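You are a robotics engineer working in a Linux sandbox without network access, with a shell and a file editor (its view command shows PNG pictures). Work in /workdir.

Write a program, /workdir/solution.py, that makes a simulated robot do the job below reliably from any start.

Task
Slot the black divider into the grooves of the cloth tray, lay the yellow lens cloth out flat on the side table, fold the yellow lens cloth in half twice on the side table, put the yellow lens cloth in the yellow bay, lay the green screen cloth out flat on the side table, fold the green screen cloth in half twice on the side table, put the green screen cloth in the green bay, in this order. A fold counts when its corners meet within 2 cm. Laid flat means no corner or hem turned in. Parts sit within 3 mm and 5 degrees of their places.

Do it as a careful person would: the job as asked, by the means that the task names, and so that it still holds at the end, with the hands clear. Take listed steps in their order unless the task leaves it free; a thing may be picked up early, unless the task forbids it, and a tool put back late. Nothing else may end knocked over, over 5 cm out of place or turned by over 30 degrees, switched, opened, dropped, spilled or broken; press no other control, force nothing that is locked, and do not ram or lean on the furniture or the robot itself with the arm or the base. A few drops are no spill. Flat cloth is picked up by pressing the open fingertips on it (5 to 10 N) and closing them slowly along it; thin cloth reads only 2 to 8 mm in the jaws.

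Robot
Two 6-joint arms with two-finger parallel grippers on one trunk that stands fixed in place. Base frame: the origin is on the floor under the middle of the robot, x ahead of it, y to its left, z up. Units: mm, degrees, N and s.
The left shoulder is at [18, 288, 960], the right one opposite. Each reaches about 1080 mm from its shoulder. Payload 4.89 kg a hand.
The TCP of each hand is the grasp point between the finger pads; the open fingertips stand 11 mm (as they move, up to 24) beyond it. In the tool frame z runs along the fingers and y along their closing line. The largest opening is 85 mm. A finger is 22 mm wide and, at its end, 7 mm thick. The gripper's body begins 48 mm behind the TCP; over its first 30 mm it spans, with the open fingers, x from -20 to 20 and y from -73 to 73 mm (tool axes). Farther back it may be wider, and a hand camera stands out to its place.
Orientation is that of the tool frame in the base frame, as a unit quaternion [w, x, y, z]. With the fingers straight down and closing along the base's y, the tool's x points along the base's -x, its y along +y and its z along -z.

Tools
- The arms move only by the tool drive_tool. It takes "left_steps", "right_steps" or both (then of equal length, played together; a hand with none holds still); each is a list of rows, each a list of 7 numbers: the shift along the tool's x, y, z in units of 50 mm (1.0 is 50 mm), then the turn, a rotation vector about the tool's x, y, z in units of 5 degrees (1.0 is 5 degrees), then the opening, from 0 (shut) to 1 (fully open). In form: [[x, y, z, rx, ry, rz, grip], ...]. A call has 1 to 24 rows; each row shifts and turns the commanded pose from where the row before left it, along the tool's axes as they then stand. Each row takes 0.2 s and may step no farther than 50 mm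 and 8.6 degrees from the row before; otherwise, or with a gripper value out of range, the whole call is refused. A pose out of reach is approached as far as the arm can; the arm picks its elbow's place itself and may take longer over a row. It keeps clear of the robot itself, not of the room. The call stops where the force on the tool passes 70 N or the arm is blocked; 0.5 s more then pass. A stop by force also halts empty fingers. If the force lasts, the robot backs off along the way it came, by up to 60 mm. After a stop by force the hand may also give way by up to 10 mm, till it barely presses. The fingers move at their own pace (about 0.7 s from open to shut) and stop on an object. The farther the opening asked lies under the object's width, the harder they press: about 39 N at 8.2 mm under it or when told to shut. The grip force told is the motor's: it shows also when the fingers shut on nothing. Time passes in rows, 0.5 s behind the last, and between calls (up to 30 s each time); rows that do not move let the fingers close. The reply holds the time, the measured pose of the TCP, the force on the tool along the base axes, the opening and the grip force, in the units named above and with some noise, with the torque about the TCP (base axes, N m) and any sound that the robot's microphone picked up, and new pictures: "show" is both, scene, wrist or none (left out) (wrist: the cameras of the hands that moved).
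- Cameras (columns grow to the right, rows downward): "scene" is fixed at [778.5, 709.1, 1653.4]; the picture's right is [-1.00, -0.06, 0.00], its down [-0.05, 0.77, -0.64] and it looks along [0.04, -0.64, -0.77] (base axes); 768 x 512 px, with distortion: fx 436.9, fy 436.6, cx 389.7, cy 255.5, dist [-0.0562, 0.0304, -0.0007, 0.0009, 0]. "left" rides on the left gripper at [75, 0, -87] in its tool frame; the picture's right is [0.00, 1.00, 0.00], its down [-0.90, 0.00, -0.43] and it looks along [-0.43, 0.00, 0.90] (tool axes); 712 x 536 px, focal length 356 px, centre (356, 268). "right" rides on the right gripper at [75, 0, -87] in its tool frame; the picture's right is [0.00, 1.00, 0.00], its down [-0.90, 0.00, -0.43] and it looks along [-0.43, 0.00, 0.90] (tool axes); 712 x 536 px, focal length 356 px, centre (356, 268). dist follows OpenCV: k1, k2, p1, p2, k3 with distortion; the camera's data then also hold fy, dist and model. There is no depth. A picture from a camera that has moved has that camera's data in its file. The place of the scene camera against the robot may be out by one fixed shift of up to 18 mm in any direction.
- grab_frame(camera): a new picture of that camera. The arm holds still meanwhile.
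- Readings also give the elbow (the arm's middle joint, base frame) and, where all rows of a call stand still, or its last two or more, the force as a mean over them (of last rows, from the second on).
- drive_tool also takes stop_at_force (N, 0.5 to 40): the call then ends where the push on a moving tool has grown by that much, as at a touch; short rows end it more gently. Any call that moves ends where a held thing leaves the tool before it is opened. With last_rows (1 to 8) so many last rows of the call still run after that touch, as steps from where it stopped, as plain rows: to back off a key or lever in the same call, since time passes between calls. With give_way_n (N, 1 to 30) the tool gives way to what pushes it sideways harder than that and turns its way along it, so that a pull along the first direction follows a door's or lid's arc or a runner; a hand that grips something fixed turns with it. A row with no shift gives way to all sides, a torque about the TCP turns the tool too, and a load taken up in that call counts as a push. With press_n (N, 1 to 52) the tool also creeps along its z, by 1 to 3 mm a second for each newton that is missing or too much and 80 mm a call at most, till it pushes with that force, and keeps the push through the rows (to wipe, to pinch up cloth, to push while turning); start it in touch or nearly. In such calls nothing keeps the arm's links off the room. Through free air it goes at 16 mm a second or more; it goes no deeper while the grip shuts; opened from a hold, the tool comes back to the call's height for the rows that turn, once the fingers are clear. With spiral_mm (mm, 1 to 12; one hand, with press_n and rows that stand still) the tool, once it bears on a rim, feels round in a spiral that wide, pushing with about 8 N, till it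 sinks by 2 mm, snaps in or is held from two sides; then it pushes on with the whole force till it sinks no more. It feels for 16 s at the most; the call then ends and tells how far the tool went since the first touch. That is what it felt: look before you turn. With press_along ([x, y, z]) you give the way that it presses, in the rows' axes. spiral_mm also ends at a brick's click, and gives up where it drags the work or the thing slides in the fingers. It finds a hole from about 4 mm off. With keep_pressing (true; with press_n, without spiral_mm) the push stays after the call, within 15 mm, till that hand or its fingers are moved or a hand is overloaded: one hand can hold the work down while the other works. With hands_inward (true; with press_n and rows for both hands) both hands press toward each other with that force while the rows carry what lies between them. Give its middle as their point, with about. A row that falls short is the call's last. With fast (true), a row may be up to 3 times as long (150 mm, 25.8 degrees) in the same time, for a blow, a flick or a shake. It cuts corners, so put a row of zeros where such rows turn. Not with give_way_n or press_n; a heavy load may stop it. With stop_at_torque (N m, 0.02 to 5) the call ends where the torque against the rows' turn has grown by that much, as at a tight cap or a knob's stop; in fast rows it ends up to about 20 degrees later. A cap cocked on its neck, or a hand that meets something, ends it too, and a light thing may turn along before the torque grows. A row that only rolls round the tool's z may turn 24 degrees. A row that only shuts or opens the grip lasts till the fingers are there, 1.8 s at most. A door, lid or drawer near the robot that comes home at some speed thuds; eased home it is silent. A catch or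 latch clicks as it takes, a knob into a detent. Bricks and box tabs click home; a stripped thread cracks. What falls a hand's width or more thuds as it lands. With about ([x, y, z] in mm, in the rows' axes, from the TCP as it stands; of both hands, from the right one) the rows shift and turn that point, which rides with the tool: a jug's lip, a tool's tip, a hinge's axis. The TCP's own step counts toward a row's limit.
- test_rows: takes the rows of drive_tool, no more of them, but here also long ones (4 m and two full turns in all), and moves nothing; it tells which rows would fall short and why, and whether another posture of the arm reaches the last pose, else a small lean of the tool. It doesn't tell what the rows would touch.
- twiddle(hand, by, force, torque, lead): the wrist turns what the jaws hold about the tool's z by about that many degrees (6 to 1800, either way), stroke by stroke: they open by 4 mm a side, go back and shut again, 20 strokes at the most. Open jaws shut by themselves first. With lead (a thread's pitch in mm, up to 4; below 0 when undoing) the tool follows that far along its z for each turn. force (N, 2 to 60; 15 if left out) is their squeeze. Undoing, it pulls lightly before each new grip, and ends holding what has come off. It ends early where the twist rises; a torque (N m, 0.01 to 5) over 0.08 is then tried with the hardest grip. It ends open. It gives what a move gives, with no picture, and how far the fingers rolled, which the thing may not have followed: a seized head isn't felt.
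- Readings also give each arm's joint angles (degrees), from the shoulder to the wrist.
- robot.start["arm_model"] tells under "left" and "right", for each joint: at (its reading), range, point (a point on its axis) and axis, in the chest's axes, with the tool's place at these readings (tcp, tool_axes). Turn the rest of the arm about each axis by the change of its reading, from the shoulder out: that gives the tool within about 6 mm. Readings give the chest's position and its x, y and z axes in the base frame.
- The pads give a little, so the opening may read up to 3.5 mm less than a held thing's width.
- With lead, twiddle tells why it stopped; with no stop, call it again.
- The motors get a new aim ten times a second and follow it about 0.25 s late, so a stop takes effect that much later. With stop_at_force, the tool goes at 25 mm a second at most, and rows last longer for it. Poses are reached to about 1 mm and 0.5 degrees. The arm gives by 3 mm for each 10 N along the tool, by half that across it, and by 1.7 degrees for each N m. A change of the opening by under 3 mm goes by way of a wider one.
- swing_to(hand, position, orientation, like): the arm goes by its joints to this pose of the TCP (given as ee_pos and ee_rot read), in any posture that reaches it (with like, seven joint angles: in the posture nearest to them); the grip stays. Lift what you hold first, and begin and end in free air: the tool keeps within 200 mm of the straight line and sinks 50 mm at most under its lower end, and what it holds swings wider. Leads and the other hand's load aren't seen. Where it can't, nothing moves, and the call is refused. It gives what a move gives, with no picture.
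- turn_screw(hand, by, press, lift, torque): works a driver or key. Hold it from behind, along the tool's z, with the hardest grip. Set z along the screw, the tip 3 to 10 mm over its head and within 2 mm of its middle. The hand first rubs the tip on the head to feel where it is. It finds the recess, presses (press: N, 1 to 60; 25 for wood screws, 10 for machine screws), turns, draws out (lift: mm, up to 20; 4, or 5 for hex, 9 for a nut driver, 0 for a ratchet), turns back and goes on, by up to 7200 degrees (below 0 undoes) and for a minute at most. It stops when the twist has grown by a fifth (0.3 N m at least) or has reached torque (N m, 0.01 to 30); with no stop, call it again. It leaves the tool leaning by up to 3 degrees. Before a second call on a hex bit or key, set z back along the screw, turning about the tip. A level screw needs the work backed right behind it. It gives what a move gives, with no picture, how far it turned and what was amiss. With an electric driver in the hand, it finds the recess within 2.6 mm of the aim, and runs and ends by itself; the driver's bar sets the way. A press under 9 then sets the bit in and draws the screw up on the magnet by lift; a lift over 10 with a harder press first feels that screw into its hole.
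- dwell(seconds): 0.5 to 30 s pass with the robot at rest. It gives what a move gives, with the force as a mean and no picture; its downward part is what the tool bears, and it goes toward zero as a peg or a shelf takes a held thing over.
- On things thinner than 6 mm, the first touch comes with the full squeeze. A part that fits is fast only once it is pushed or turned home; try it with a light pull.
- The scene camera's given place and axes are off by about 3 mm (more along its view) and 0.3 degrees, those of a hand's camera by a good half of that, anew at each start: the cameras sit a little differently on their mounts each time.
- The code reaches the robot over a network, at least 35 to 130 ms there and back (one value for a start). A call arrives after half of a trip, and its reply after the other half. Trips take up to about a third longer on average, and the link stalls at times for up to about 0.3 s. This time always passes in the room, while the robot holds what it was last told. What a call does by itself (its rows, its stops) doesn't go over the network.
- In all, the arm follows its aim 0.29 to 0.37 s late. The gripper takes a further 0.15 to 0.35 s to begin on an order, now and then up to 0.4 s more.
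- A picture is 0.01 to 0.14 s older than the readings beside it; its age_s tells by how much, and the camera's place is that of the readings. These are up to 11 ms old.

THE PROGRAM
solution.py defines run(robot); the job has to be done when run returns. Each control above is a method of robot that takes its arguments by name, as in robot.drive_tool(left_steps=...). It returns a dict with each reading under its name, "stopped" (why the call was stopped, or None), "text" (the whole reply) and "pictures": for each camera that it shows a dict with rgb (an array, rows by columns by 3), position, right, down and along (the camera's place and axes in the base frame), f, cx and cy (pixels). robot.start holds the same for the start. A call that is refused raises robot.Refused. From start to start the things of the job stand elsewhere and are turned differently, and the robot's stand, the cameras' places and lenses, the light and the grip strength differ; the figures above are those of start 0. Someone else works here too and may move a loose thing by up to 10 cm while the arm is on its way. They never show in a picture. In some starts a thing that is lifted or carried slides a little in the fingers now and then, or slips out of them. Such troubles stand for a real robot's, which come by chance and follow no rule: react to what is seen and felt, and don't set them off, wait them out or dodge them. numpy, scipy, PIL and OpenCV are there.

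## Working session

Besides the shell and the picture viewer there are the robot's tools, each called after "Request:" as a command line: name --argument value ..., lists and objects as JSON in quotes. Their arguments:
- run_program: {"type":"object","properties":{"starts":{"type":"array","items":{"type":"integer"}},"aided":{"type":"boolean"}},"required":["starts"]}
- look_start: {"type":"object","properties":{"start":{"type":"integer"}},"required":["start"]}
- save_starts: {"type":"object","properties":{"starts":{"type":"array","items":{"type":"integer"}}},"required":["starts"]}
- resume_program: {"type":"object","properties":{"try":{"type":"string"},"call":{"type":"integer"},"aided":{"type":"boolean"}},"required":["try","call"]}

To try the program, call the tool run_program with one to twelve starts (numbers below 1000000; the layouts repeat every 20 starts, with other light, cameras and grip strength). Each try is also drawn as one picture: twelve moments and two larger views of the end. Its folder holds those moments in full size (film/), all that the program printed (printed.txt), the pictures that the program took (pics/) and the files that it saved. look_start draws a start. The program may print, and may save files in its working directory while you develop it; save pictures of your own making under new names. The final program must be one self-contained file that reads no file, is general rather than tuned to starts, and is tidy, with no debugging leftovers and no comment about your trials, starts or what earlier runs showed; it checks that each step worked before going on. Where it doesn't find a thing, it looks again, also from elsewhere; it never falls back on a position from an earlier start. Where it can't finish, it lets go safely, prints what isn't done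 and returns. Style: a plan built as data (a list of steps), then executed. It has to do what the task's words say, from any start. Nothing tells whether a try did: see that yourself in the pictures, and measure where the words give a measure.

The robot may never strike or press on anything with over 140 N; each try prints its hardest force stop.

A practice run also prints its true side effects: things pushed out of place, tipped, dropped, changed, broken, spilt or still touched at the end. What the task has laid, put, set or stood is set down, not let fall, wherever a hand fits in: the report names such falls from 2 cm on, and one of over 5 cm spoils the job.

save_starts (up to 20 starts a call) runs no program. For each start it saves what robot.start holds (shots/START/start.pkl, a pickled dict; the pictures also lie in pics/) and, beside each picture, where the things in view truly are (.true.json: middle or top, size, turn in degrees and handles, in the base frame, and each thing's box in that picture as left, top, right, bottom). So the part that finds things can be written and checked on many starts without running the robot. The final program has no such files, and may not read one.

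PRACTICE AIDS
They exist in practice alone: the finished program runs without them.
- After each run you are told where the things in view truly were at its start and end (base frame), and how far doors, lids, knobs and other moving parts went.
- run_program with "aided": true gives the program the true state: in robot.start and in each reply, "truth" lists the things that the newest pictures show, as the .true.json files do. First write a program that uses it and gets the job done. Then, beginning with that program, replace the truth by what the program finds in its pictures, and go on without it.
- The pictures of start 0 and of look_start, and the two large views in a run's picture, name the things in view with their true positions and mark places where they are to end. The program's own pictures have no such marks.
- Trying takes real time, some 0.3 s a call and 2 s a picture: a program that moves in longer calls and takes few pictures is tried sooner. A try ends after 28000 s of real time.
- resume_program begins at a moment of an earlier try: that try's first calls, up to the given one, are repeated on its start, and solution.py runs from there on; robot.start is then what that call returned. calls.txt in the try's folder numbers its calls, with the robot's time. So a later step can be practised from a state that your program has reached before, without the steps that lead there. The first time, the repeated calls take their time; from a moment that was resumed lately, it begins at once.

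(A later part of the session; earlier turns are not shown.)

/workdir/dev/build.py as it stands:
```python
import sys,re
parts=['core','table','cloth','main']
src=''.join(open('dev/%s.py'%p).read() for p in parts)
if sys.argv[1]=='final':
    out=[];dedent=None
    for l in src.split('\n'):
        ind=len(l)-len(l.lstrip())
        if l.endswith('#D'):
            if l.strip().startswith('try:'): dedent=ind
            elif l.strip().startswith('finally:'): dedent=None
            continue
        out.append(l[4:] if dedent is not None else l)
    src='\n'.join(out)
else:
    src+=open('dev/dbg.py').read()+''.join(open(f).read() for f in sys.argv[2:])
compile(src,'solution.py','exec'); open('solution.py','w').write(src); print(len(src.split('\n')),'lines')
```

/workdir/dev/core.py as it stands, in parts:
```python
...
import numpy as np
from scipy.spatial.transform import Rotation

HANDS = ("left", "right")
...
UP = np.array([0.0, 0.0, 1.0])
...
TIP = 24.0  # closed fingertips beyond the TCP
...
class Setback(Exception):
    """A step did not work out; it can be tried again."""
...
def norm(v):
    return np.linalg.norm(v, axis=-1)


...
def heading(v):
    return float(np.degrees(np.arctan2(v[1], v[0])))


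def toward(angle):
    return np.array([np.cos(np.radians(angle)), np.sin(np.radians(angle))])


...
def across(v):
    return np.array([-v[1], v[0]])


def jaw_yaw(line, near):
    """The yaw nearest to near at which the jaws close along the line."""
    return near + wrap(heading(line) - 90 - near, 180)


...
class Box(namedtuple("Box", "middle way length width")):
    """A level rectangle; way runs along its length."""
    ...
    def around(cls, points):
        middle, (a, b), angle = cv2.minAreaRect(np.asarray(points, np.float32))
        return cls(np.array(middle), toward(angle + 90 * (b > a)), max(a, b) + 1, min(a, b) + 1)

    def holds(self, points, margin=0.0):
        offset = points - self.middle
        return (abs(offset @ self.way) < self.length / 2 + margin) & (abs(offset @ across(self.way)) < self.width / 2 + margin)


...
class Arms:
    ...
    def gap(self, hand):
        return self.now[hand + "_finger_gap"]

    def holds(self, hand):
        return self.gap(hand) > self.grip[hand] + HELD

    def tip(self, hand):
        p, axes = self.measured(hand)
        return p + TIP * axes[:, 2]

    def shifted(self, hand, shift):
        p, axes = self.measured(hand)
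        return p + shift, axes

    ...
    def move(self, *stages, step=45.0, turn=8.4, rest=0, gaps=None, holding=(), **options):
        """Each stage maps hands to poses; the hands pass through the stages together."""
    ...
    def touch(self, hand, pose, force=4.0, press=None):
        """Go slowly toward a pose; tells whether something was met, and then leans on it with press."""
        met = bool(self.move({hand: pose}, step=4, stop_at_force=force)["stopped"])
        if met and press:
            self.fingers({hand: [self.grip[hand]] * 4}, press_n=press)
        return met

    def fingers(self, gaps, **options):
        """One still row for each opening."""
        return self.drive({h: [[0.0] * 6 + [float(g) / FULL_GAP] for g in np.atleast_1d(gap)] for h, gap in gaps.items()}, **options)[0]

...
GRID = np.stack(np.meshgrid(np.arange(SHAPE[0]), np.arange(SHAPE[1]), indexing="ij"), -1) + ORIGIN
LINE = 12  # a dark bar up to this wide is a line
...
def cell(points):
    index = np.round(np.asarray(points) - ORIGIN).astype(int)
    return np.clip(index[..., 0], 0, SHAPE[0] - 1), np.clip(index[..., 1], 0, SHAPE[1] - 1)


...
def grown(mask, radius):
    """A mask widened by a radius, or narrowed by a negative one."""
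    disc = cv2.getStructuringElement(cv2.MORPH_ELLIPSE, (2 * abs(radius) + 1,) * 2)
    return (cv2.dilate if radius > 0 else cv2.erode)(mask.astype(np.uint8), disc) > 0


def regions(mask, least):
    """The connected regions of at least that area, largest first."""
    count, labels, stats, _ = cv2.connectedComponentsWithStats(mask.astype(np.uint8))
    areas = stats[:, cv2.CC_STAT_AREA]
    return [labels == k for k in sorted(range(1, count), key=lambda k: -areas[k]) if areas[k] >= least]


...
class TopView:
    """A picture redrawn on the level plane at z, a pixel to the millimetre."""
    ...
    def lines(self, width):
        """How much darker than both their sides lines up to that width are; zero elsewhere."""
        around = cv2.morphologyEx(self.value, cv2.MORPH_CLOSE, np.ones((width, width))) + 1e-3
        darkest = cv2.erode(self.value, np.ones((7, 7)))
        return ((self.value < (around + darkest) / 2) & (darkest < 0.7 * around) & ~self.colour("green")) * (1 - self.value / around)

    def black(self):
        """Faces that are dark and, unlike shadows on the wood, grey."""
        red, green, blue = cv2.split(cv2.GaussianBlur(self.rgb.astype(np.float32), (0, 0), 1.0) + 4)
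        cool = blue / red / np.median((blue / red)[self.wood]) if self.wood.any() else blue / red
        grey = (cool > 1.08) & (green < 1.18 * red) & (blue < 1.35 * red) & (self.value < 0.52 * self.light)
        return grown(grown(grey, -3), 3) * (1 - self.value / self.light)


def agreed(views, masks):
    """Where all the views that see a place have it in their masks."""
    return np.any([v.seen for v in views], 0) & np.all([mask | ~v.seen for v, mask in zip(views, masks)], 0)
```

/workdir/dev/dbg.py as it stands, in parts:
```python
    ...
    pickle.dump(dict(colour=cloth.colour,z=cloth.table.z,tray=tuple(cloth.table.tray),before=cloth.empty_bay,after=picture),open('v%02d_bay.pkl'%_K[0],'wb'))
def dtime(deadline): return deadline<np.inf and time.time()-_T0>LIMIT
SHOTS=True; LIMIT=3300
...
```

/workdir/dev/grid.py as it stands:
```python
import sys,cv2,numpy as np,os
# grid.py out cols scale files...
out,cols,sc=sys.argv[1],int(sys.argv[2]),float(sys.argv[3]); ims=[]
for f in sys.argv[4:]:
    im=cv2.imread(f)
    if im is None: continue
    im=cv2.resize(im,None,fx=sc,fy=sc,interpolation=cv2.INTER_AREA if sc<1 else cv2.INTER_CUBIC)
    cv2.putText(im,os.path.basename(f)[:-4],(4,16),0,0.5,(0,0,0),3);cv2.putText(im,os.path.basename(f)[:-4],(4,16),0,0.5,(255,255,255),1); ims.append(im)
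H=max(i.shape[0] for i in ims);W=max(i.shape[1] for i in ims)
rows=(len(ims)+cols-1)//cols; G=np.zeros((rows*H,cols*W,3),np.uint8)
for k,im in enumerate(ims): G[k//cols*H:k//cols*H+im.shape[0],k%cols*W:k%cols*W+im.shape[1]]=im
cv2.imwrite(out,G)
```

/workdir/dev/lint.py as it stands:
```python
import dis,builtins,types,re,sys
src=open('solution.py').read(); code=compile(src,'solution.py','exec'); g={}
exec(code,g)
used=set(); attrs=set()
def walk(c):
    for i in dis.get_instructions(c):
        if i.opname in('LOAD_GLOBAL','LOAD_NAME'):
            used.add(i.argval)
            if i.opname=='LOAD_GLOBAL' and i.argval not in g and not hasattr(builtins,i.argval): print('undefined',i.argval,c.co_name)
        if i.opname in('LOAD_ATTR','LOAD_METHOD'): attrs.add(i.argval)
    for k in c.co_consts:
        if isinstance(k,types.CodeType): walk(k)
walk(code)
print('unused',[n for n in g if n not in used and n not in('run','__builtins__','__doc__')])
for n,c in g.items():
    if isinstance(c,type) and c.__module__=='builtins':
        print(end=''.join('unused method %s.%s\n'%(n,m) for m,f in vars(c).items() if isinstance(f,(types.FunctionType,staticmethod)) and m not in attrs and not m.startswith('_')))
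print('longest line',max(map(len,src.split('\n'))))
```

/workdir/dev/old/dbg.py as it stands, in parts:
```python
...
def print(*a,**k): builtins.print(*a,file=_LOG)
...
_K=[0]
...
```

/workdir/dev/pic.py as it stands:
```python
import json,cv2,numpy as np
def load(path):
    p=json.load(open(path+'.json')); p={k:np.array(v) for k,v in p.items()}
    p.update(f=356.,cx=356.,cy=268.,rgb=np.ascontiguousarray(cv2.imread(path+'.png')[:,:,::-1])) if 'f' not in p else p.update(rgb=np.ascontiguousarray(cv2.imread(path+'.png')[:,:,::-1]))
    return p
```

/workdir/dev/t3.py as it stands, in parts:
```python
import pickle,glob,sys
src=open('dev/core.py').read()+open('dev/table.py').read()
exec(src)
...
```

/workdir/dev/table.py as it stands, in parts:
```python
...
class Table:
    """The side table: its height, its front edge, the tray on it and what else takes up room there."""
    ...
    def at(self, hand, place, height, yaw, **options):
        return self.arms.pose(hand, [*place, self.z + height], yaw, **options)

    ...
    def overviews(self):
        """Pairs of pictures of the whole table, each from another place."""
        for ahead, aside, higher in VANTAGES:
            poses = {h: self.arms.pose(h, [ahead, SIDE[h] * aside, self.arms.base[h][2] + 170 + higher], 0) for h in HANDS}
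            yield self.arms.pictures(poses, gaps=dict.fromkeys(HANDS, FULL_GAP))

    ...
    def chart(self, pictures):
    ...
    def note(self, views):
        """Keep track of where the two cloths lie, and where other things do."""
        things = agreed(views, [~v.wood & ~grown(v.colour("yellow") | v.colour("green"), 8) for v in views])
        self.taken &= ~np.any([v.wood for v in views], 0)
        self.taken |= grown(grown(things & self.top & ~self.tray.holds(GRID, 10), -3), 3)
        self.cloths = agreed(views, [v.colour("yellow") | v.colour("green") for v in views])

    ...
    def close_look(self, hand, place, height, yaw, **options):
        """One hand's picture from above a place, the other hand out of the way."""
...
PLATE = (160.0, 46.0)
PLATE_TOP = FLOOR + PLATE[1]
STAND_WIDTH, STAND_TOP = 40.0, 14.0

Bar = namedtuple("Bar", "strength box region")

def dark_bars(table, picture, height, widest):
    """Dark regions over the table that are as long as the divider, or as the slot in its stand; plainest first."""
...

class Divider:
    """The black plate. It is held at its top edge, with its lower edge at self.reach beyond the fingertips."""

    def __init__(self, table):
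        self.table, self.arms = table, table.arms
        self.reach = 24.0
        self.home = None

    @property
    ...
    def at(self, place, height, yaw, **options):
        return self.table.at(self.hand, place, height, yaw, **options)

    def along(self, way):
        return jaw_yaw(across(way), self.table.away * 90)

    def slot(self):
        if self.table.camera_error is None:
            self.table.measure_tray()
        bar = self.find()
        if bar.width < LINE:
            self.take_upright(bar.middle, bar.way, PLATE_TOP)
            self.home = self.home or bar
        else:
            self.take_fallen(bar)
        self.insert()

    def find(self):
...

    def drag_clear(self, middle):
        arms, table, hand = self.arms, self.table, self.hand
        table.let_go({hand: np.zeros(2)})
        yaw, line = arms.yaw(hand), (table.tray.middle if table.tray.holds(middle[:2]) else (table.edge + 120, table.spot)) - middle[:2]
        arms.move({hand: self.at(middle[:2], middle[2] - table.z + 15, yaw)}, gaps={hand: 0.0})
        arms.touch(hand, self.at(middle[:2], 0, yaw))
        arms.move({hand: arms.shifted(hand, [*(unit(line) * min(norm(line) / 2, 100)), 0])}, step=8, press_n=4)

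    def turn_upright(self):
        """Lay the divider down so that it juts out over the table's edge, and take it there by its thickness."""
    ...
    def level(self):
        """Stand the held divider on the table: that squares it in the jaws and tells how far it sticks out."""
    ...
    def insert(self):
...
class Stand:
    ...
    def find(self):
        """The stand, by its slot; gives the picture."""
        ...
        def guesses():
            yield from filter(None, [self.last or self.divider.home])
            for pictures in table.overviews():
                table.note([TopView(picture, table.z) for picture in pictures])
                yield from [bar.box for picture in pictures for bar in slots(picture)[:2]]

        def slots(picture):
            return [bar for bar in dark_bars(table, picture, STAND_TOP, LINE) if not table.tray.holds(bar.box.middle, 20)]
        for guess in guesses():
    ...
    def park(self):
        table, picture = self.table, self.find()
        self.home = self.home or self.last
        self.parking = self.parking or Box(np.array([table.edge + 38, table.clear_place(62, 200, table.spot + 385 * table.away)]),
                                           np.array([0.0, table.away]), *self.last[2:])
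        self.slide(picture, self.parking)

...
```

Request:
run_program --starts '[602,603,605,606,607,608,609,610,611,613]' --aided true

```text
start 602: the program ran to its end; ended at 383 s after 127 calls; force stops 0; side effects: none; picture: runs/014_start602/film.png
truly, at the start (base frame, mm): black divider middle [659.0, -268.0, 767.0], turned -87.0 degrees; yellow lens cloth middle [875.0, 17.0, 759.0]; side table top [860.0, -35.0, 740.0], turned 0.0 degrees; yellow bay top [734.0, -455.0, 744.0], turned -90.0 degrees; green screen cloth middle [827.0, -300.0, 757.0]; green bay top [905.0, -455.0, 744.0], turned -90.0 degrees; divider stand middle [659.0, -267.0, 747.0], turned -87.0 degrees; microfibre cloth middle [861.0, 271.0, 743.0]; cloth tray middle [820.0, -455.0, 760.0], turned -90.0 degrees
truly, at the end (base frame, mm): black divider middle [684.0, -291.0, 790.0], turned -85.0 degrees; yellow lens cloth middle [875.0, 17.0, 759.0]; side table top [860.0, -35.0, 740.0], turned 0.0 degrees; yellow bay top [734.0, -455.0, 744.0], turned -90.0 degrees; green screen cloth middle [827.0, -300.0, 757.0]; green bay top [905.0, -455.0, 744.0], turned -90.0 degrees; divider stand middle [662.0, -266.0, 747.0], turned -87.0 degrees; cloth tray middle [820.0, -455.0, 760.0], turned -90.0 degrees; microfibre cloth middle [861.0, 271.0, 743.0]
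Not done: slot the divider into the tray; slide the divider's stand out of the way

start 603: the program ran to its end; ended at 166 s after 75 calls; force stops 0; side effects: none; picture: runs/014_start603/film.png
truly, at the start (base frame, mm): black divider middle [667.0, -257.0, 767.0], turned -94.0 degrees; yellow lens cloth middle [875.0, 17.0, 759.0]; side table top [860.0, -35.0, 740.0], turned 0.0 degrees; yellow bay top [734.0, -455.0, 744.0], turned -90.0 degrees; green screen cloth middle [827.0, -300.0, 757.0]; green bay top [905.0, -455.0, 744.0], turned -90.0 degrees; cloth tray middle [820.0, -455.0, 760.0], turned -90.0 degrees; divider stand middle [667.0, -256.0, 747.0], turned -94.0 degrees
truly, at the end (base frame, mm): 
All steps are done and checked.

start 605: the program ran to its end; ended at 166 s after 75 calls; force stops 0; side effects: none; picture: runs/014_start605/film.png
truly, at the start (base frame, mm): black divider middle [731.0, -179.0, 767.0], turned -122.0 degrees; yellow lens cloth middle [875.0, 17.0, 759.0]; side table top [860.0, -35.0, 740.0], turned 0.0 degrees; yellow bay top [734.0, -455.0, 744.0], turned -90.0 degrees; green screen cloth middle [827.0, -300.0, 757.0]; green bay top [905.0, -455.0, 744.0], turned -90.0 degrees; cloth tray middle [820.0, -455.0, 760.0], turned -90.0 degrees; divider stand middle [732.0, -178.0, 747.0], turned -122.0 degrees
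truly, at the end (base frame, mm): black divider middle [820.0, -454.0, 767.0], turned -90.0 degrees; yellow lens cloth middle [875.0, 17.0, 759.0]; side table top [860.0, -35.0, 740.0], turned 0.0 degrees; yellow bay top [735.0, -455.0, 744.0], turned -90.0 degrees; green screen cloth middle [827.0, -294.0, 751.0]; green bay top [906.0, -455.0, 744.0], turned -90.0 degrees; cloth tray middle [820.0, -455.0, 760.0], turned -90.0 degrees; divider stand middle [740.0, -181.0, 747.0], turned -122.0 degrees; microfibre cloth middle [861.0, 271.0, 743.0]
All steps are done and checked.

start 606: the program ran to its end; ended at 321 s after 92 calls; force stops 0; side effects: none; picture: runs/014_start606/film.png
truly, at the start (base frame, mm): black divider middle [679.0, -207.0, 767.0], turned -89.0 degrees; yellow lens cloth middle [875.0, 17.0, 759.0]; side table top [860.0, -35.0, 740.0], turned 0.0 degrees; yellow bay top [734.0, -455.0, 744.0], turned -90.0 degrees; green screen cloth middle [827.0, -300.0, 757.0]; green bay top [905.0, -455.0, 744.0], turned -90.0 degrees; microfibre cloth middle [861.0, 271.0, 743.0]; cloth tray middle [820.0, -455.0, 760.0], turned -90.0 degrees; divider stand middle [679.0, -205.0, 747.0], turned -89.0 degrees
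truly, at the end (base frame, mm): black divider middle [777.0, -405.0, 793.0], turned -88.0 degrees; yellow lens cloth middle [875.0, 17.0, 759.0]; side table top [860.0, -35.0, 740.0], turned 0.0 degrees; yellow bay top [734.0, -455.0, 744.0], turned -90.0 degrees; green screen cloth middle [827.0, -299.0, 756.0]; green bay top [905.0, -455.0, 744.0], turned -90.0 degrees; divider stand middle [679.0, -205.0, 747.0], turned -89.0 degrees; cloth tray middle [820.0, -455.0, 760.0], turned -90.0 degrees; microfibre cloth middle [861.0, 271.0, 743.0]
Not done: slot the divider into the tray; slide the divider's stand out of the way

start 607: the program ran to its end; ended at 163 s after 75 calls; force stops 0; side effects: none; picture: runs/014_start607/film.png
truly, at the start (base frame, mm): black divider middle [673.0, -267.0, 767.0], turned -85.0 degrees; yellow lens cloth middle [875.0, 17.0, 759.0]; side table top [860.0, -35.0, 740.0], turned 0.0 degrees; yellow bay top [734.0, -455.0, 744.0], turned -90.0 degrees; green screen cloth middle [827.0, -300.0, 757.0]; green bay top [905.0, -455.0, 744.0], turned -90.0 degrees; microfibre cloth middle [861.0, 271.0, 743.0]; cloth tray middle [820.0, -455.0, 760.0], turned -90.0 degrees; divider stand middle [673.0, -266.0, 747.0], turned -85.0 degrees
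truly, at the end (base frame, mm): black divider middle [820.0, -456.0, 767.0], turned -90.0 degrees; yellow lens cloth middle [875.0, 17.0, 759.0]; side table top [860.0, -35.0, 740.0], turned 0.0 degrees; yellow bay top [734.0, -455.0, 744.0], turned -90.0 degrees; green screen cloth middle [827.0, -299.0, 756.0]; green bay top [905.0, -455.0, 744.0], turned -90.0 degrees; divider stand middle [672.0, -265.0, 747.0], turned -86.0 degrees; cloth tray middle [820.0, -455.0, 760.0], turned -90.0 degrees; microfibre cloth middle [861.0, 271.0, 743.0]
All steps are done and checked.

start 608: the program ran to its end; ended at 225 s after 96 calls; force stops 0; side effects: none; picture: runs/014_start608/film.png
truly, at the start (base frame, mm): black divider middle [708.0, -196.0, 767.0], turned -113.0 degrees; yellow lens cloth middle [875.0, 17.0, 759.0]; side table top [860.0, -35.0, 740.0], turned 0.0 degrees; yellow bay top [734.0, -455.0, 744.0], turned -90.0 degrees; green screen cloth middle [827.0, -300.0, 757.0]; green bay top [905.0, -455.0, 744.0], turned -90.0 degrees; divider stand middle [708.0, -195.0, 747.0], turned -113.0 degrees
truly, at the end (base frame, mm): black divider middle [820.0, -455.0, 767.0], turned -90.0 degrees; yellow lens cloth middle [875.0, 17.0, 759.0]; side table top [860.0, -35.0, 740.0], turned 0.0 degrees; yellow bay top [735.0, -455.0, 744.0], turned -90.0 degrees; green screen cloth middle [827.0, -300.0, 757.0]; green bay top [906.0, -455.0, 744.0], turned -90.0 degrees; cloth tray middle [820.0, -455.0, 760.0], turned -90.0 degrees; divider stand middle [708.0, -195.0, 747.0], turned -113.0 degrees; microfibre cloth middle [861.0, 271.0, 743.0]
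All steps are done and checked.

start 609: the program ran to its end; ended at 261 s after 122 calls; force stops 0; side effects: none; picture: runs/014_start609/film.png
truly, at the start (base frame, mm): black divider middle [724.0, -210.0, 767.0], turned -92.0 degrees; yellow lens cloth middle [875.0, 17.0, 759.0]; side table top [860.0, -35.0, 740.0], turned 0.0 degrees; yellow bay top [734.0, -455.0, 744.0], turned -90.0 degrees; green screen cloth middle [827.0, -300.0, 757.0]; green bay top [905.0, -455.0, 744.0], turned -90.0 degrees; cloth tray middle [820.0, -455.0, 760.0], turned -90.0 degrees; divider stand middle [724.0, -209.0, 747.0], turned -92.0 degrees; microfibre cloth middle [861.0, 271.0, 743.0]
truly, at the end (base frame, mm): black divider middle [820.0, -455.0, 767.0], turned -90.0 degrees; yellow lens cloth middle [875.0, 17.0, 759.0]; side table top [860.0, -35.0, 740.0], turned 0.0 degrees; yellow bay top [735.0, -455.0, 744.0], turned -90.0 degrees; green screen cloth middle [829.0, -298.0, 752.0]; green bay top [906.0, -455.0, 744.0], turned -90.0 degrees; divider stand middle [694.0, -203.0, 747.0], turned -89.0 degrees; cloth tray middle [820.0, -455.0, 760.0], turned -90.0 degrees; microfibre cloth middle [861.0, 271.0, 743.0]
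All steps are done and checked.

start 610: the program ran to its end; ended at 177 s after 82 calls; force stops 0; side effects: none; picture: runs/014_start610/film.png
truly, at the start (base frame, mm): black divider middle [709.0, -214.0, 767.0], turned -89.0 degrees; yellow lens cloth middle [875.0, 17.0, 759.0]; side table top [860.0, -35.0, 740.0], turned 0.0 degrees; yellow bay top [734.0, -455.0, 744.0], turned -90.0 degrees; green screen cloth middle [827.0, -300.0, 757.0]; green bay top [905.0, -455.0, 744.0], turned -90.0 degrees; cloth tray middle [820.0, -455.0, 760.0], turned -90.0 degrees; divider stand middle [709.0, -213.0, 747.0], turned -89.0 degrees
truly, at the end (base frame, mm): black divider middle [820.0, -454.0, 767.0], turned -90.0 degrees; yellow lens cloth middle [875.0, 17.0, 759.0]; side table top [860.0, -35.0, 740.0], turned 0.0 degrees; yellow bay top [735.0, -455.0, 744.0], turned -90.0 degrees; green screen cloth middle [827.0, -300.0, 757.0]; green bay top [906.0, -455.0, 744.0], turned -90.0 degrees; divider stand middle [699.0, -210.0, 747.0], turned -89.0 degrees; cloth tray middle [820.0, -455.0, 760.0], turned -90.0 degrees; microfibre cloth middle [861.0, 271.0, 743.0]
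All steps are done and checked.

start 611: the program ran to its end; ended at 318 s after 96 calls; force stops 0; side effects: none; picture: runs/014_start611/film.png
truly, at the start (base frame, mm): black divider middle [666.0, -176.0, 767.0], turned -88.0 degrees; yellow lens cloth middle [875.0, 17.0, 759.0]; side table top [860.0, -35.0, 740.0], turned 0.0 degrees; yellow bay top [734.0, -455.0, 744.0], turned -90.0 degrees; green screen cloth middle [827.0, -300.0, 757.0]; green bay top [905.0, -455.0, 744.0], turned -90.0 degrees; divider stand middle [666.0, -174.0, 747.0], turned -88.0 degrees; cloth tray middle [820.0, -455.0, 760.0], turned -90.0 degrees; microfibre cloth middle [861.0, 271.0, 743.0]
truly, at the end (base frame, mm): black divider middle [810.0, -407.0, 792.0], turned -87.0 degrees; yellow lens cloth middle [875.0, 17.0, 759.0]; side table top [860.0, -35.0, 740.0], turned 0.0 degrees; yellow bay top [734.0, -455.0, 744.0], turned -90.0 degrees; green screen cloth middle [827.0, -300.0, 757.0]; green bay top [905.0, -455.0, 744.0], turned -90.0 degrees; cloth tray middle [820.0, -455.0, 760.0], turned -90.0 degrees; divider stand middle [667.0, -174.0, 747.0], turned -88.0 degrees; microfibre cloth middle [861.0, 271.0, 743.0]
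Not done: slot the divider into the tray; slide the divider's stand out of the way

start 613: the program ran to its end; ended at 296 s after 89 calls; force stops 0; side effects: none; picture: runs/014_start613/film.png
truly, at the start (base frame, mm): black divider middle [673.0, -210.0, 767.0], turned -77.0 degrees; yellow lens cloth middle [875.0, 17.0, 759.0]; side table top [860.0, -35.0, 740.0], turned 0.0 degrees; yellow bay top [734.0, -455.0, 744.0], turned -90.0 degrees; green screen cloth middle [827.0, -300.0, 757.0]; green bay top [905.0, -455.0, 744.0], turned -90.0 degrees; microfibre cloth middle [861.0, 271.0, 743.0]; cloth tray middle [820.0, -455.0, 760.0], turned -90.0 degrees; divider stand middle [672.0, -209.0, 747.0], turned -77.0 degrees
truly, at the end (base frame, mm): black divider middle [717.0, -284.0, 763.0], turned -78.0 degrees; yellow lens cloth middle [875.0, 17.0, 759.0]; side table top [860.0, -35.0, 740.0], turned 0.0 degrees; yellow bay top [734.0, -455.0, 744.0], turned -90.0 degrees; green screen cloth middle [827.0, -300.0, 757.0]; green bay top [905.0, -455.0, 744.0], turned -90.0 degrees; divider stand middle [673.0, -209.0, 747.0], turned -78.0 degrees; cloth tray middle [820.0, -455.0, 760.0], turned -90.0 degrees; microfibre cloth middle [861.0, 271.0, 743.0]
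Not done: slot the divider into the tray; slide the divider's stand out of the way
```

```bash
cd /workdir; for s in 602 606 611 613 608 609 603 610; do echo == $s; grep -v '^#\|  tray\|^TABLE\|^TRAY\|seated line\|T divider stand\|^STEP\|bars \[\]\|^STAND\|seated top' runs/014_start$s/log.txt | sed 's/Box(middle=array//; s/way=array([^)]*), //' | cut -c1-130 | uniq -c | sed -n 3,16p; done
```

```text
== 602
      1 SETBACK the grip was lost
      1   bars [(179, [662.6, -268.9], 159, 7)]
      1 PLATE ([ 662.58129883, -268.93182373]), length=159.37908935546875, width=6.736352443695068)
      1    T black divider [684.0, -291.0, 790.0] -85.0 10 [754.0, 826.0]
      1 SETBACK practice drop
      1   bars [(558, [686.3, -275.1], 152, 13)]
      1   bars [(582, [686.4, -274.2], 150, 12)]
      1   bars [(548, [686.1, -277.7], 149, 12)]
      1 SETBACK the divider is not in view
      1   bars [(560, [685.7, -274.2], 154, 12)]
      1   bars [(541, [685.7, -275.2], 152, 12)]
      1   bars [(591, [686.1, -274.8], 151, 14)]
      1 SETBACK the divider is not in view
      1   bars [(559, [686.2, -277.7], 151, 12)]
== 606
      1    T black divider [777.0, -405.0, 793.0] -88.0 21 [743.0, 843.0]
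      1 SETBACK practice drop
      7 SETBACK the divider is not in view
      1 END 2 clk 321 real 553
== 611
      1    T black divider [810.0, -407.0, 792.0] -87.0 20 [743.0, 842.0]
      1 SETBACK practice drop
      7 SETBACK the divider is not in view
      1 END 2 clk 318 real 565
== 613
      1    T black divider [717.0, -284.0, 763.0] -78.0 0 [740.0, 786.0]
      1 SETBACK practice drop
      7 SETBACK the divider is not in view
      1 END 2 clk 296 real 535
== 608
      1    T black divider [735.0, -254.0, 763.0] -113.0 0 [740.0, 786.0]
      1 SETBACK practice drop
      1   bars [(85, [736.9, -256.0], 156, 9)]
      1 SETBACK the divider is not in view
      1   bars [(86, [736.9, -255.8], 157, 9)]
      1 SETBACK the divider is not in view
      1   bars [(83, [737.0, -255.6], 156, 9)]
      1   bars [(86, [736.7, -256.0], 156, 9)]
      1 PLATE ([ 736.71228027, -255.96188354]), length=156.34368896484375, width=8.575793743133545)
      1   plate end 77.8 black 36 light 143
      1    T black divider [820.0, -455.0, 805.0] -90.0 0 [782.0, 829.0]
      1 INSERT 0 offset -2.2 depth 9.0
      1   bars [(208, [708.2, -193.8], 160, 6), (86, [730.0, -200.2], 159, 7)]
      1   bars [(101, [645.0, 332.0], 159, 6)]
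== 609
      1    T black divider [779.0, -289.0, 757.0] -96.0 67 [740.0, 774.0]
      1 SETBACK practice drop
      1   bars [(3859, [780.7, -289.6], 167, 47)]
      1 PLATE ([ 780.65789795, -289.61804199]), length=166.94833374023438, width=47.24184799194336)
      1 CORNERS [[790.7, -371.4, 771.0], [807.4, -212.6, 758.8], [750.5, -368.3, 754.2], [766.8, -210.6, 741.7]]
      1 SETBACK the divider could not be gripped where it lay
      1   bars [(3581, [756.0, -195.0], 155, 46)]
      1   bars [(3390, [756.0, -195.9], 155, 46)]
      1 PLATE ([ 756.04589844, -195.85964966]), length=155.12562561035156, width=46.44303894042969)
      1 CORNERS [[772.9, -264.3, 739.4], [786.5, -116.3, 741.4], [726.8, -272.8, 751.4], [741.8, -117.8, 751.7]]
      1 SETBACK the divider could not be gripped where it lay
      1   bars [(3552, [736.0, -125.4], 154, 46)]
      1   bars [(3368, [736.4, -126.0], 155, 46)]
      1 PLATE ([ 736.43365479, -126.01779175]), length=154.52867126464844, width=45.79377746582031)
== 603
      1    T black divider [721.0, -300.0, 762.0] -92.0 90 [740.0, 785.0]
      1 SETBACK practice drop
      1   bars [(4043, [720.6, -302.3], 147, 55)]
      1 PLATE ([ 720.57354736, -302.33892822]), length=147.47203063964844, width=55.07840347290039)
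      1 CORNERS [[740.8, -376.1, 781.5], [744.9, -225.5, 742.6], [696.7, -375.6, 786.9], [699.6, -223.7, 740.6]]
      1 LEVEL reach 39.6
      1   plate end 80.0 black 79 light 140
      1    T black divider [819.0, -455.0, 811.0] -90.0 179 [788.0, 835.0]
      1 INSERT 0 offset 0.0 depth 4.2
      1   bars [(192, [667.6, -257.5], 160, 6)]
      1   bars [(143, [646.4, 330.5], 160, 5)]
      1   bars [(128, [646.5, 330.5], 160, 5)]
      1   bars [(184, [669.5, -255.5], 161, 6)]
      1 END 0 clk 166 real 303
== 610
      1    T black divider [702.0, -238.0, 755.0] -88.0 90 [754.0, 757.0]
      1 SETBACK practice drop
      1   bars [(3618, [701.4, -235.5], 163, 48)]
      1 PLATE ([ 701.42468262, -235.46575928]), length=163.48118591308594, width=48.078834533691406)
      1 CORNERS [[727.7, -315.0, 754.8], [720.7, -156.0, 752.2], [681.6, -316.8, 754.4], [676.8, -157.8, 751.9]]
      1 LEVEL reach 36.7
      1   plate end 79.0 black 46 light 129
      1    T black divider [819.0, -455.0, 811.0] -90.0 0 [788.0, 834.0]
      1 INSERT 0 offset -1.0 depth 37.2
      1   plate end 79.0 black 34 light 132
      1    T black divider [818.0, -454.0, 811.0] -90.0 1 [788.0, 834.0]
      1 INSERT 1 offset -1.0 depth 4.0
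      1   bars [(194, [700.0, -215.0], 163, 5)]
      1   bars [(173, [700.0, -215.0], 163, 5)]
```

```bash
cd /workdir; f=""; for s in 602 606 611 613 608; do p=runs/014_start$s/pics; n=$(ls $p | grep scene.png | tail -1 | cut -c1-3); [ $s = 608 ] && n=$(ls $p | grep scene.png | sed -n 2p | cut -c1-3); a=$(ls $p | grep right.png | awk -v n=$n '{k=substr($0,1,3)+0; if (k>n+0) print}' | sed -n '1p;2p;3p'); for x in $a; do f="$f $p/$x"; done; done; echo $f; python dev/grid.py dev/g.png 3 0.7 $f; grep -B8 "grip was lost" runs/014_start602/log.txt | cut -c1-170
```

```text
runs/014_start602/pics/038_right.png runs/014_start602/pics/039_right.png runs/014_start602/pics/041_right.png runs/014_start606/pics/026_right.png runs/014_start606/pics/027_right.png runs/014_start606/pics/029_right.png runs/014_start611/pics/026_right.png runs/014_start611/pics/027_right.png runs/014_start611/pics/028_right.png runs/014_start613/pics/025_right.png runs/014_start613/pics/026_right.png runs/014_start613/pics/028_right.png runs/014_start608/pics/025_right.png runs/014_start608/pics/026_right.png runs/014_start608/pics/028_right.png
#10 t53 clk 31.3 L[13] [692, 190, 1155] e2 F[0.1, -0.1, 0.4] g85.2 R[13] [688, -191, 1153] e3 F[-0.5, -0.2, 0.6] g85.6
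#11 t61 clk 36.0 L[14] [622, 284, 1026] e2 F[0.2, -1.0, -0.1] g85.2 R[14] [665, -270, 915] e2 F[1.1, -0.5, 0.4] g85.6
  bars [(164, [661.3, -268.9], 159, 9)]
PLATE Box(middle=array([ 661.27380371, -268.92922974]), way=array([-0.05547002,  0.99846035]), length=159.42236328125, width=9.098623275756836)
#12 t64 clk 38.0 R[4] [660, -269, 820] e1 F[0.1, -0.1, -0.3] g34.0
#13 t66 clk 40.2 R[7] [662, -269, 793] e1 F[-0.3, -0.1, 0.5] g34.0
#14 t69 clk 42.0 R[1] [662, -269, 793] e1 F[-0.4, -0.2, 0.7] g2.6
#15 t72 clk 44.0 R[5] [660, -270, 859] e1 F[-0.2, -0.2, 0.1] g0.0 STOP stopped in row 5 (right hand): the held thing left the tool; the comma
SETBACK the grip was lost
```

View /workdir/dev/g.png

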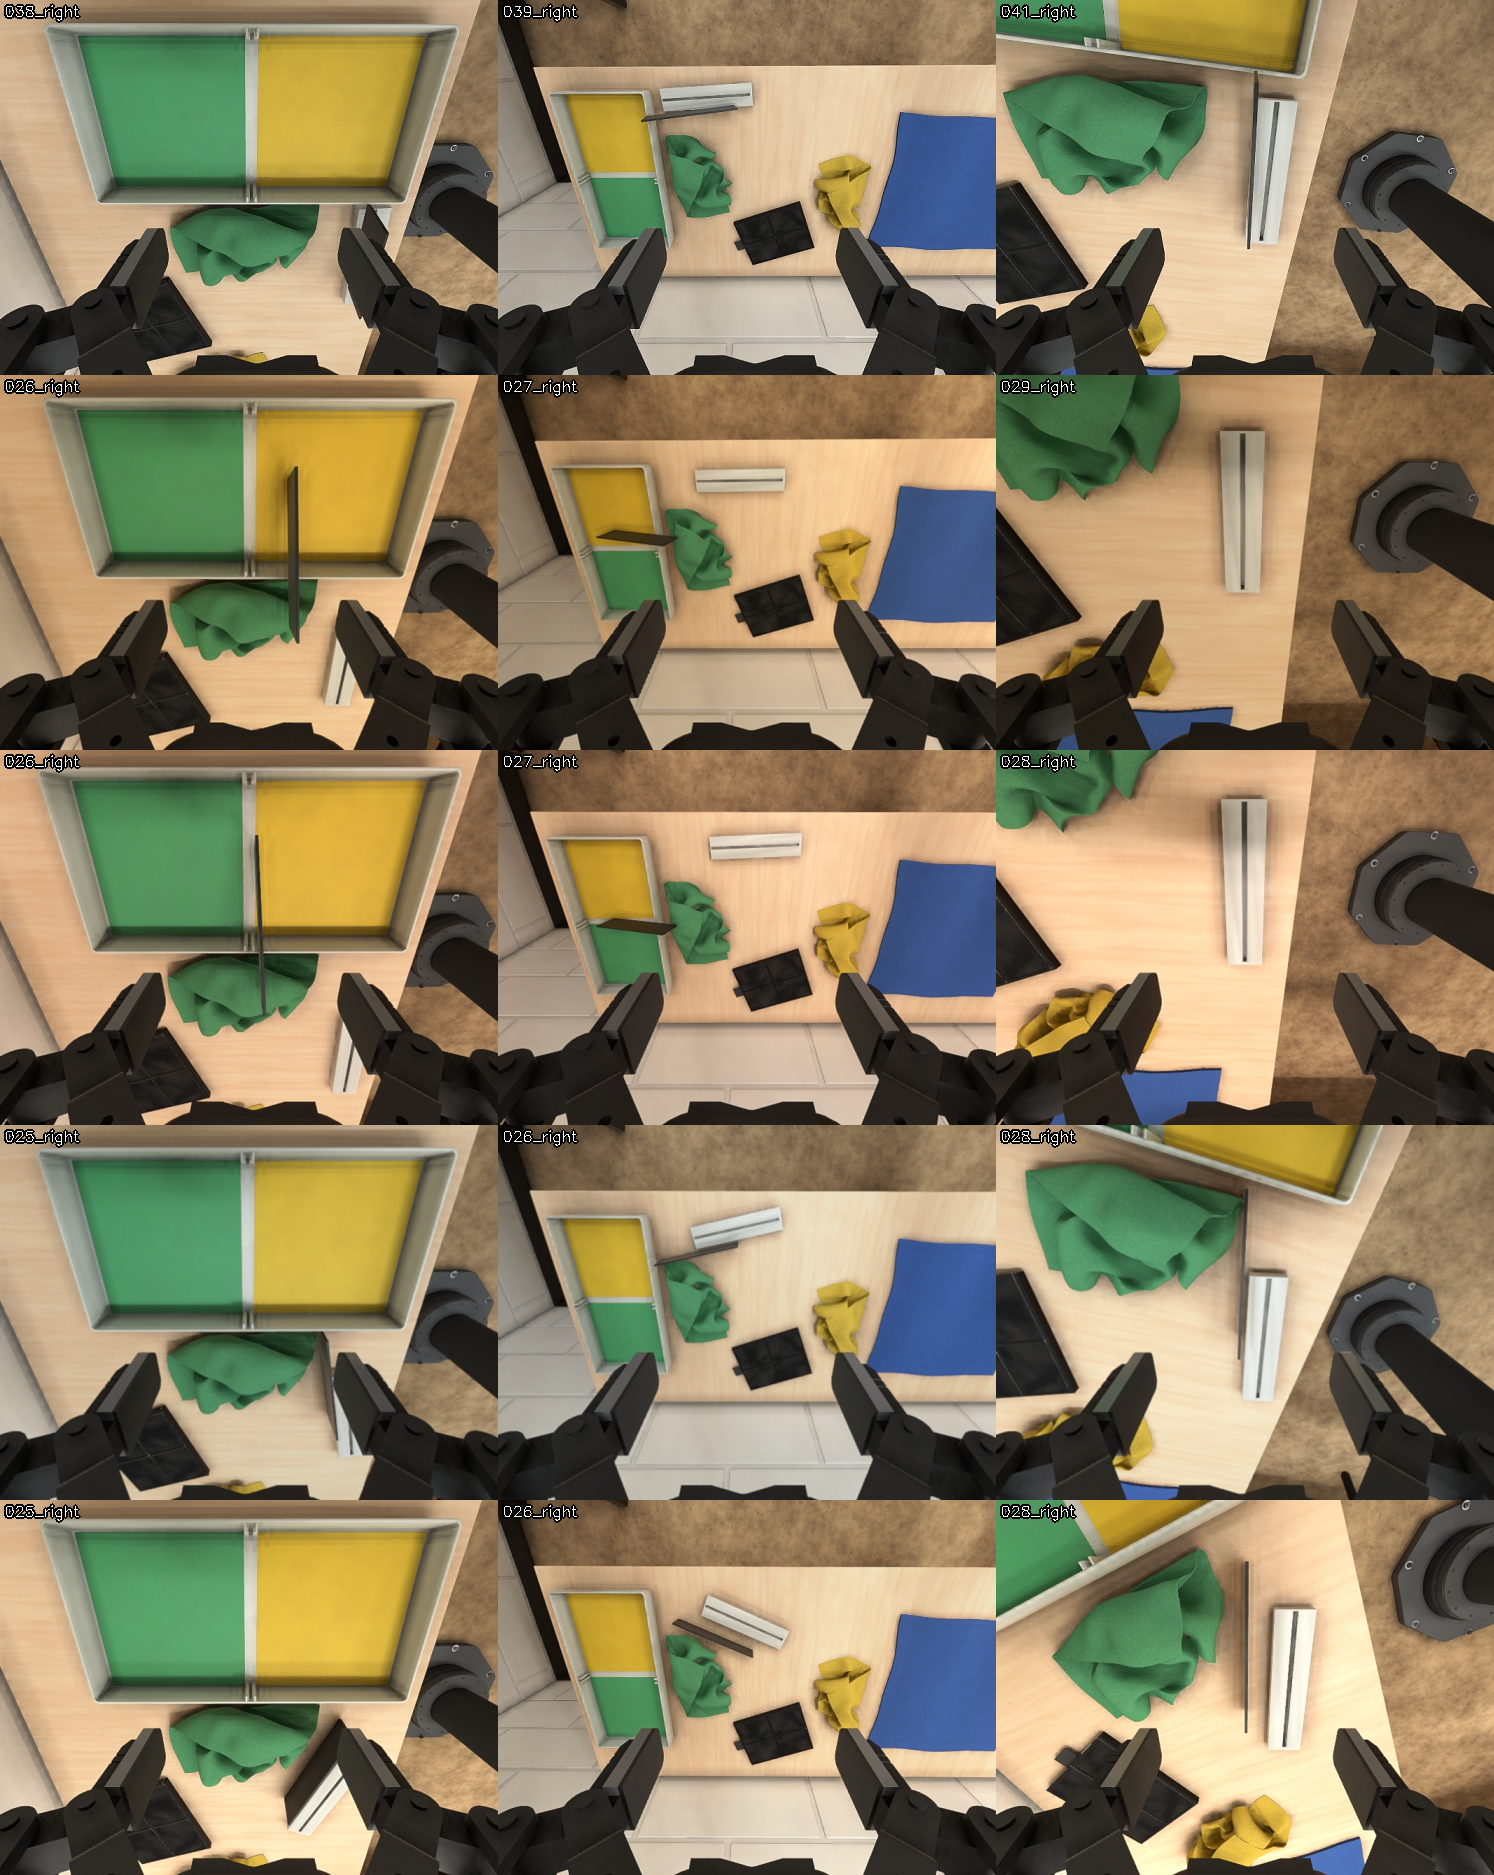

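```bash
cd /workdir; python - <<'EOF'
s=open('dev/core.py').read()
old=s[s.index("    def black(self):"):s.index("def agreed(")]
new='''    def black(self):
        """Faces that are very dark, or dark and, unlike shadows on the wood, grey."""
        red, green, blue = cv2.split(cv2.GaussianBlur(self.rgb.astype(np.float32), (0, 0), 1.0) + 4)
        grey = blue / red > 1.08 * np.median((blue / red)[self.wood] if self.wood.any() else 0.7)
        dark = self.value < np.where(grey, 0.5, 0.33) * self.light
        return grown(grown(dark & self.seen & (green < 1.2 * red) & (blue < 1.35 * red), -1), 1)


'''
s=s.replace(old,new).replace("from scipy.spatial","from scipy.optimize import differential_evolution\nfrom scipy.spatial")
open('dev/core.py','w').write(s)

s=open('dev/table.py').read()
old=s[s.index("Bar = namedtuple("):s.index("class Divider:")]
new='''def dark_lines(table, picture, height, width=LINE, shortest=0.8):
    """Lines over the table that are as long as the divider's edge, or as the slot in its stand; plainest first."""
    view = TopView(picture, table.z + height)
    dark = view.lines(width) * view.seen * grown(table.top, 25)
    boxes = [Box.around(GRID[r]) for r in sorted(regions(dark > 0, 250), key=lambda r: -dark[r].sum() * dark[r].mean())]
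    return [box for box in boxes if shortest < box.length / PLATE[0] < 1.15 and box.width < width and table.top[cell(box.middle)]]


def home_in(table, hand, box, near, detect):
    """Look down along a line, from above its middle, till it stays put; gives its outline and the picture."""
    for _ in range(4):
        yaw = jaw_yaw(across(box.way), near)
        if table.at(hand, box.middle, 150, yaw) is None:
            break
        picture = table.close_look(hand, box.middle, 150, yaw)
        before, box = box, next((line for line in detect(picture) if norm(line.middle - box.middle) < 130), None)
        say("  line", box and (np.round(box.middle, 1).tolist(), round(box.length), round(box.width)))  #D
        if box is None:
            break
        if norm(box.middle - before.middle) < 6 and abs(box.way @ before.way) > 0.995:
            return box, picture
    return None, None


def fit_plate(pictures, z, box):
    """The middle and the axes (length, width, thickness) of the plate that best covers what is black in the pictures."""
    views = [TopView(picture, z) for picture in pictures]
    blacks = [cv2.GaussianBlur(2.0 * view.black() - view.seen, (0, 0), 1.5) for view in views]
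    spots = np.array(list(itertools.product(np.linspace(-0.48, 0.48, 25) * PLATE[0], np.linspace(-0.45, 0.45, 10) * PLATE[1], [0])))

    def misfit(poses):
        axes = Rotation.from_euler("ZYX", poses.T[:, 3:], degrees=True).as_matrix()
        points, cover = poses.T[:, None, :3] + spots @ axes.transpose(0, 2, 1), 0.0
        for picture, black in zip(pictures, blacks):
            rays = points - picture["position"]
            scale = (z - picture["position"][2]) / rays[..., 2]
            area = abs((rays * axes[:, None, :, 2]).sum(2) / rays[..., 2]) * scale ** 2
            cover = cover + (black[cell(picture["position"][:2] + rays[..., :2] * scale[..., None])] * area).mean(1)
        return np.maximum(z - 3 - points[..., 2].min(1), 0) / 20 - cover

    middle, reach = np.array([*box.middle, z + 36, heading(box.way), 0, 0]), np.array([50, 50, 36, 20, 40, 100])
    best = differential_evolution(misfit, np.stack([middle - reach, middle + reach], 1), popsize=25, maxiter=150, tol=0.002,
                                  seed=0, polish=False, vectorized=True, updating="deferred")
    say("FIT %.2f" % -best.fun, np.round(best.x, 1).tolist())  #D
    return (best.x[:3], Rotation.from_euler("ZYX", best.x[3:], degrees=True).as_matrix()) if best.fun < -0.4 else None


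'''
s=s.replace(old,new)
old=s[s.index("        bar = self.find()\n"):s.index("    def drag_clear(")]
new='''        self.take()
        self.insert()

    def sightings(self):
        """Black things of about the divider's size, then dark lines, as seen from one place after another."""
        table = self.table
        for pictures in table.overviews():
            table.note([TopView(picture, table.z) for picture in pictures])
            faces = [r for picture in pictures for r in regions(TopView(picture, table.z + 20).black() & grown(table.top, -5), 500)]
            boxes = [Box.around(GRID[face]) for face in sorted(faces, key=lambda face: -face.sum())]
            boxes = [box for box in boxes if 90 < box.length < 210 and box.width < 65]
            boxes += [line for picture in pictures for line in dark_lines(table, picture, 20, 2 * LINE)]
            yield from [box for k, box in enumerate(boxes) if all(norm(box.middle - other.middle) > 25 for other in boxes[:k])][:3]

    def take(self):
        table, hand = self.table, self.hand
        for rough in self.sightings():
            edge, _ = home_in(table, hand, rough, table.away * 90, lambda picture: dark_lines(table, picture, PLATE_TOP, shortest=0.92))
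            if edge and rough.width < 35 and (self.home is None or norm(edge.middle - self.home.middle) < 10):
                self.take_by_edge(np.append(edge.middle, table.z + PLATE_TOP), np.append(edge.way, 0), -UP, 34.0)
                self.home = self.home or edge
                return
            yaw = self.along(rough.way)
            places = [rough.middle + 30 * toward(yaw) + aside * across(rough.way) for aside in (110, 0, -110)]
            pictures = [table.close_look(hand, place, 170, yaw) for place in places if self.at(place, 170, yaw)]
            dfit(self.arms, pictures, rough)  #D
            found = fit_plate(pictures, table.z, rough) if len(pictures) > 1 else None
            if found:
                self.take_fallen(*found)
                return
        raise Setback("the divider is not in view")

    def grip_axes(self, length, down):
        x = length * -np.sign(length[:2] @ toward(self.along(length[:2])))
        return np.stack([x, np.cross(down, x), down], 1)

    def take_by_edge(self, top, length, down, opening):
        arms, hand, axes, depth = self.arms, self.hand, self.grip_axes(length, down), 22.0
        arms.move(*({hand: (top - (TIP + clear) * down, axes)} for clear in (55, 8)), gaps={hand: opening})
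        arms.touch(hand, (top - (TIP - depth) * down, axes))
        if (arms.tip(hand) - top) @ down > 6:
            arms.fingers({hand: 0.0})
        if not 1.5 < arms.gap(hand) < 4.5:
            raise Setback("the divider is not in the jaws")
        self.reach = PLATE[1] - depth
        arms.move({hand: arms.shifted(hand, 25 * UP)}, {hand: self.at(top[:2], top[2] - self.table.z + 45, arms.yaw(hand))},
                  step=20, holding=[hand])

    def take_fallen(self, middle, axes):
        """A divider on its edge is taken by the upper one, a lying one by way of the table's edge."""
        length, width, face = (axes * np.where(axes[2] > 0, -1, 1)).T
        if width[2] < face[2]:
            self.take_by_edge(middle - width * PLATE[1] / 2, length, width, 40.0)
        else:
            self.take_by_width(middle, length, face)
            self.turn_upright()
        self.level()

    def take_by_width(self, middle, length, down):
        arms, hand, axes = self.arms, self.hand, self.grip_axes(length, down)
        arms.move(*({hand: (middle - (TIP + clear) * down, axes)} for clear in (80, 12)), gaps={hand: PLATE[1] + 12})
        arms.touch(hand, (middle - (TIP - 12) * down, axes))
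        if (arms.tip(hand) - middle) @ down > 0:
            arms.fingers({hand: [PLATE[1] + 4, PLATE[1] - 10, PLATE[1] - 10]})
        if abs(arms.gap(hand) - PLATE[1]) > 5 or not arms.holds(hand):
            self.drag_clear(middle)
            raise Setback("the divider could not be gripped where it lay")
        arms.move({hand: self.at(middle[:2], 85, arms.yaw(hand))}, step=15, holding=[hand])

'''
s=s.replace(old,new)
s=s.replace('''                yield from [bar.box for picture in pictures for bar in slots(picture)[:2]]''','''                yield from [line for picture in pictures for line in slots(picture)[:2]]''')
s=s.replace('''            return [bar for bar in dark_bars(table, picture, STAND_TOP, LINE) if not table.tray.holds(bar.box.middle, 20)]''','''            return [line for line in dark_lines(table, picture, STAND_TOP) if not table.tray.holds(line.middle, 20)]''')
s=s.replace("        self.home = self.home or self.last\n","        self.home = self.home or self.last\n")
open('dev/table.py','w').write(s)
s=open('dev/dbg.py').read()
s=s.replace("def dtime(","def dfit(arms,pictures,rough):\n    _K[0]+=1; t=[o for o in arms.now.get('truth') or [] if o['name']=='black divider']; say('   T',t and (t[0]['centre'],t[0]['yaw'],t[0]['tilt']))\n    pickle.dump((pictures,tuple(rough),t),open('fit%02d.pkl'%_K[0],'wb'))\ndef dtime(")
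open('dev/dbg.py','w').write(s)
EOF
cat > dev/t4.py <<'EOF'
import pickle,glob,sys,os
exec(open('dev/core.py').read()+open('dev/table.py').read()+open('dev/pic.py').read())
def say(*a): pass
f=lambda b:'(%.0f %.0f L%.0f w%.0f)'%(*b.middle,b.length,b.width)
def show(name,t,pics):
    t.overviews=lambda:[pics]; d=Divider(t); print(name,[f(b) for b in d.sightings()],end=' ')
for d,n in (('013_start602','026'),('013_start604','027'),('014_start602','039'),('014_start606','027'),('014_start611','027'),('014_start613','026'),('014_start608','026')):
    t=Table(None); t.z=740.; t.chart([load('runs/%s/pics/001_%s'%(d,h)) for h in HANDS])
    show(d,t,[load('runs/%s/pics/%s_%s'%(d,n,h)) for h in HANDS]); print()
for d in sorted(glob.glob('runs/012_*')):
    o=pickle.load(open(d+'/data.pkl','rb')); t=Table(None); t.z=740.0; pics=[o['survey'][h] for h in HANDS]; t.chart(pics)
    show(d[-3:],t,pics); print('|',[f(b) for b in dark_lines(t,o['divider'],50,shortest=.92)],[f(b) for b in dark_lines(t,o['stand'],14)])
EOF
python dev/t4.py; python dev/build.py dev dev/x13.py; python dev/lint.py
```

```text
013_start602 ['(705 -281 L156 w50)', '(701 -238 L99 w46)', '(1100 -334 L132 w6)'] 
013_start604 ['(754 -285 L157 w60)', '(765 -248 L107 w53)', '(692 -159 L160 w6)'] 
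014_start602 ['(928 -139 L184 w62)', '(690 -299 L181 w14)', '(664 -265 L159 w6)'] 
014_start606 ['(791 -398 L126 w28)', '(1094 -328 L130 w8)', '(675 -192 L143 w6)'] 
014_start611 ['(822 -420 L161 w33)', '(880 -528 L178 w22)', '(666 -168 L158 w6)'] 
014_start613 ['(672 -198 L149 w6)', '(718 -286 L180 w19)'] 
014_start608 ['(751 -228 L122 w36)', '(737 -255 L164 w16)', '(707 -188 L159 w6)'] 
512 ['(706 -202 L146 w21)'] | ['(764 40 L151 w11)', '(699 -212 L161 w8)'] ['(698 -210 L162 w6)', '(721 -215 L161 w7)']
513 ['(929 -138 L186 w65)', '(673 -212 L164 w10)', '(892 -526 L147 w11)'] | ['(674 -212 L160 w6)'] ['(674 -210 L162 w6)', '(815 -467 L134 w9)']
514 ['(929 -143 L184 w63)', '(727 -205 L165 w19)', '(1094 -324 L132 w5)'] | ['(722 -206 L158 w7)'] ['(722 -205 L161 w6)']
515 ['(931 -140 L186 w63)', '(736 -167 L167 w14)', '(886 -526 L154 w13)'] | ['(736 -170 L157 w5)', '(780 42 L157 w11)'] ['(738 -168 L161 w6)']
516 ['(736 -214 L167 w20)'] | ['(734 -213 L157 w6)'] ['(734 -209 L163 w6)']
517 ['(646 -208 L165 w8)', '(1100 94 L135 w9)', '(770 105 L168 w19)'] | ['(648 -210 L162 w6)'] ['(649 -208 L163 w5)']
518 ['(697 -186 L167 w12)', '(1096 -320 L154 w14)'] | ['(697 -187 L159 w6)'] ['(697 -188 L160 w6)']
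519 ['(928 -143 L185 w65)', '(667 -192 L142 w14)'] | ['(661 -204 L159 w7)'] ['(662 -204 L161 w6)']
524 ['(687 -171 L185 w20)'] | ['(689 -163 L159 w6)'] ['(688 -162 L161 w6)', '(710 -166 L161 w7)', '(913 -158 L140 w11)']
525 ['(928 -138 L186 w64)', '(731 -186 L182 w27)', '(1097 -320 L145 w6)'] | ['(813 48 L164 w9)', '(732 -181 L161 w8)'] ['(735 -180 L163 w6)', '(758 -188 L160 w7)']
528 ['(709 -190 L165 w22)'] | ['(768 41 L153 w11)', '(710 -199 L161 w9)'] ['(711 -194 L159 w6)', '(733 -199 L158 w7)']
531 ['(670 -174 L164 w10)'] | ['(664 -174 L159 w6)'] ['(665 -175 L161 w6)']
1458 lines
unused ['traceback']
longest line 258
```

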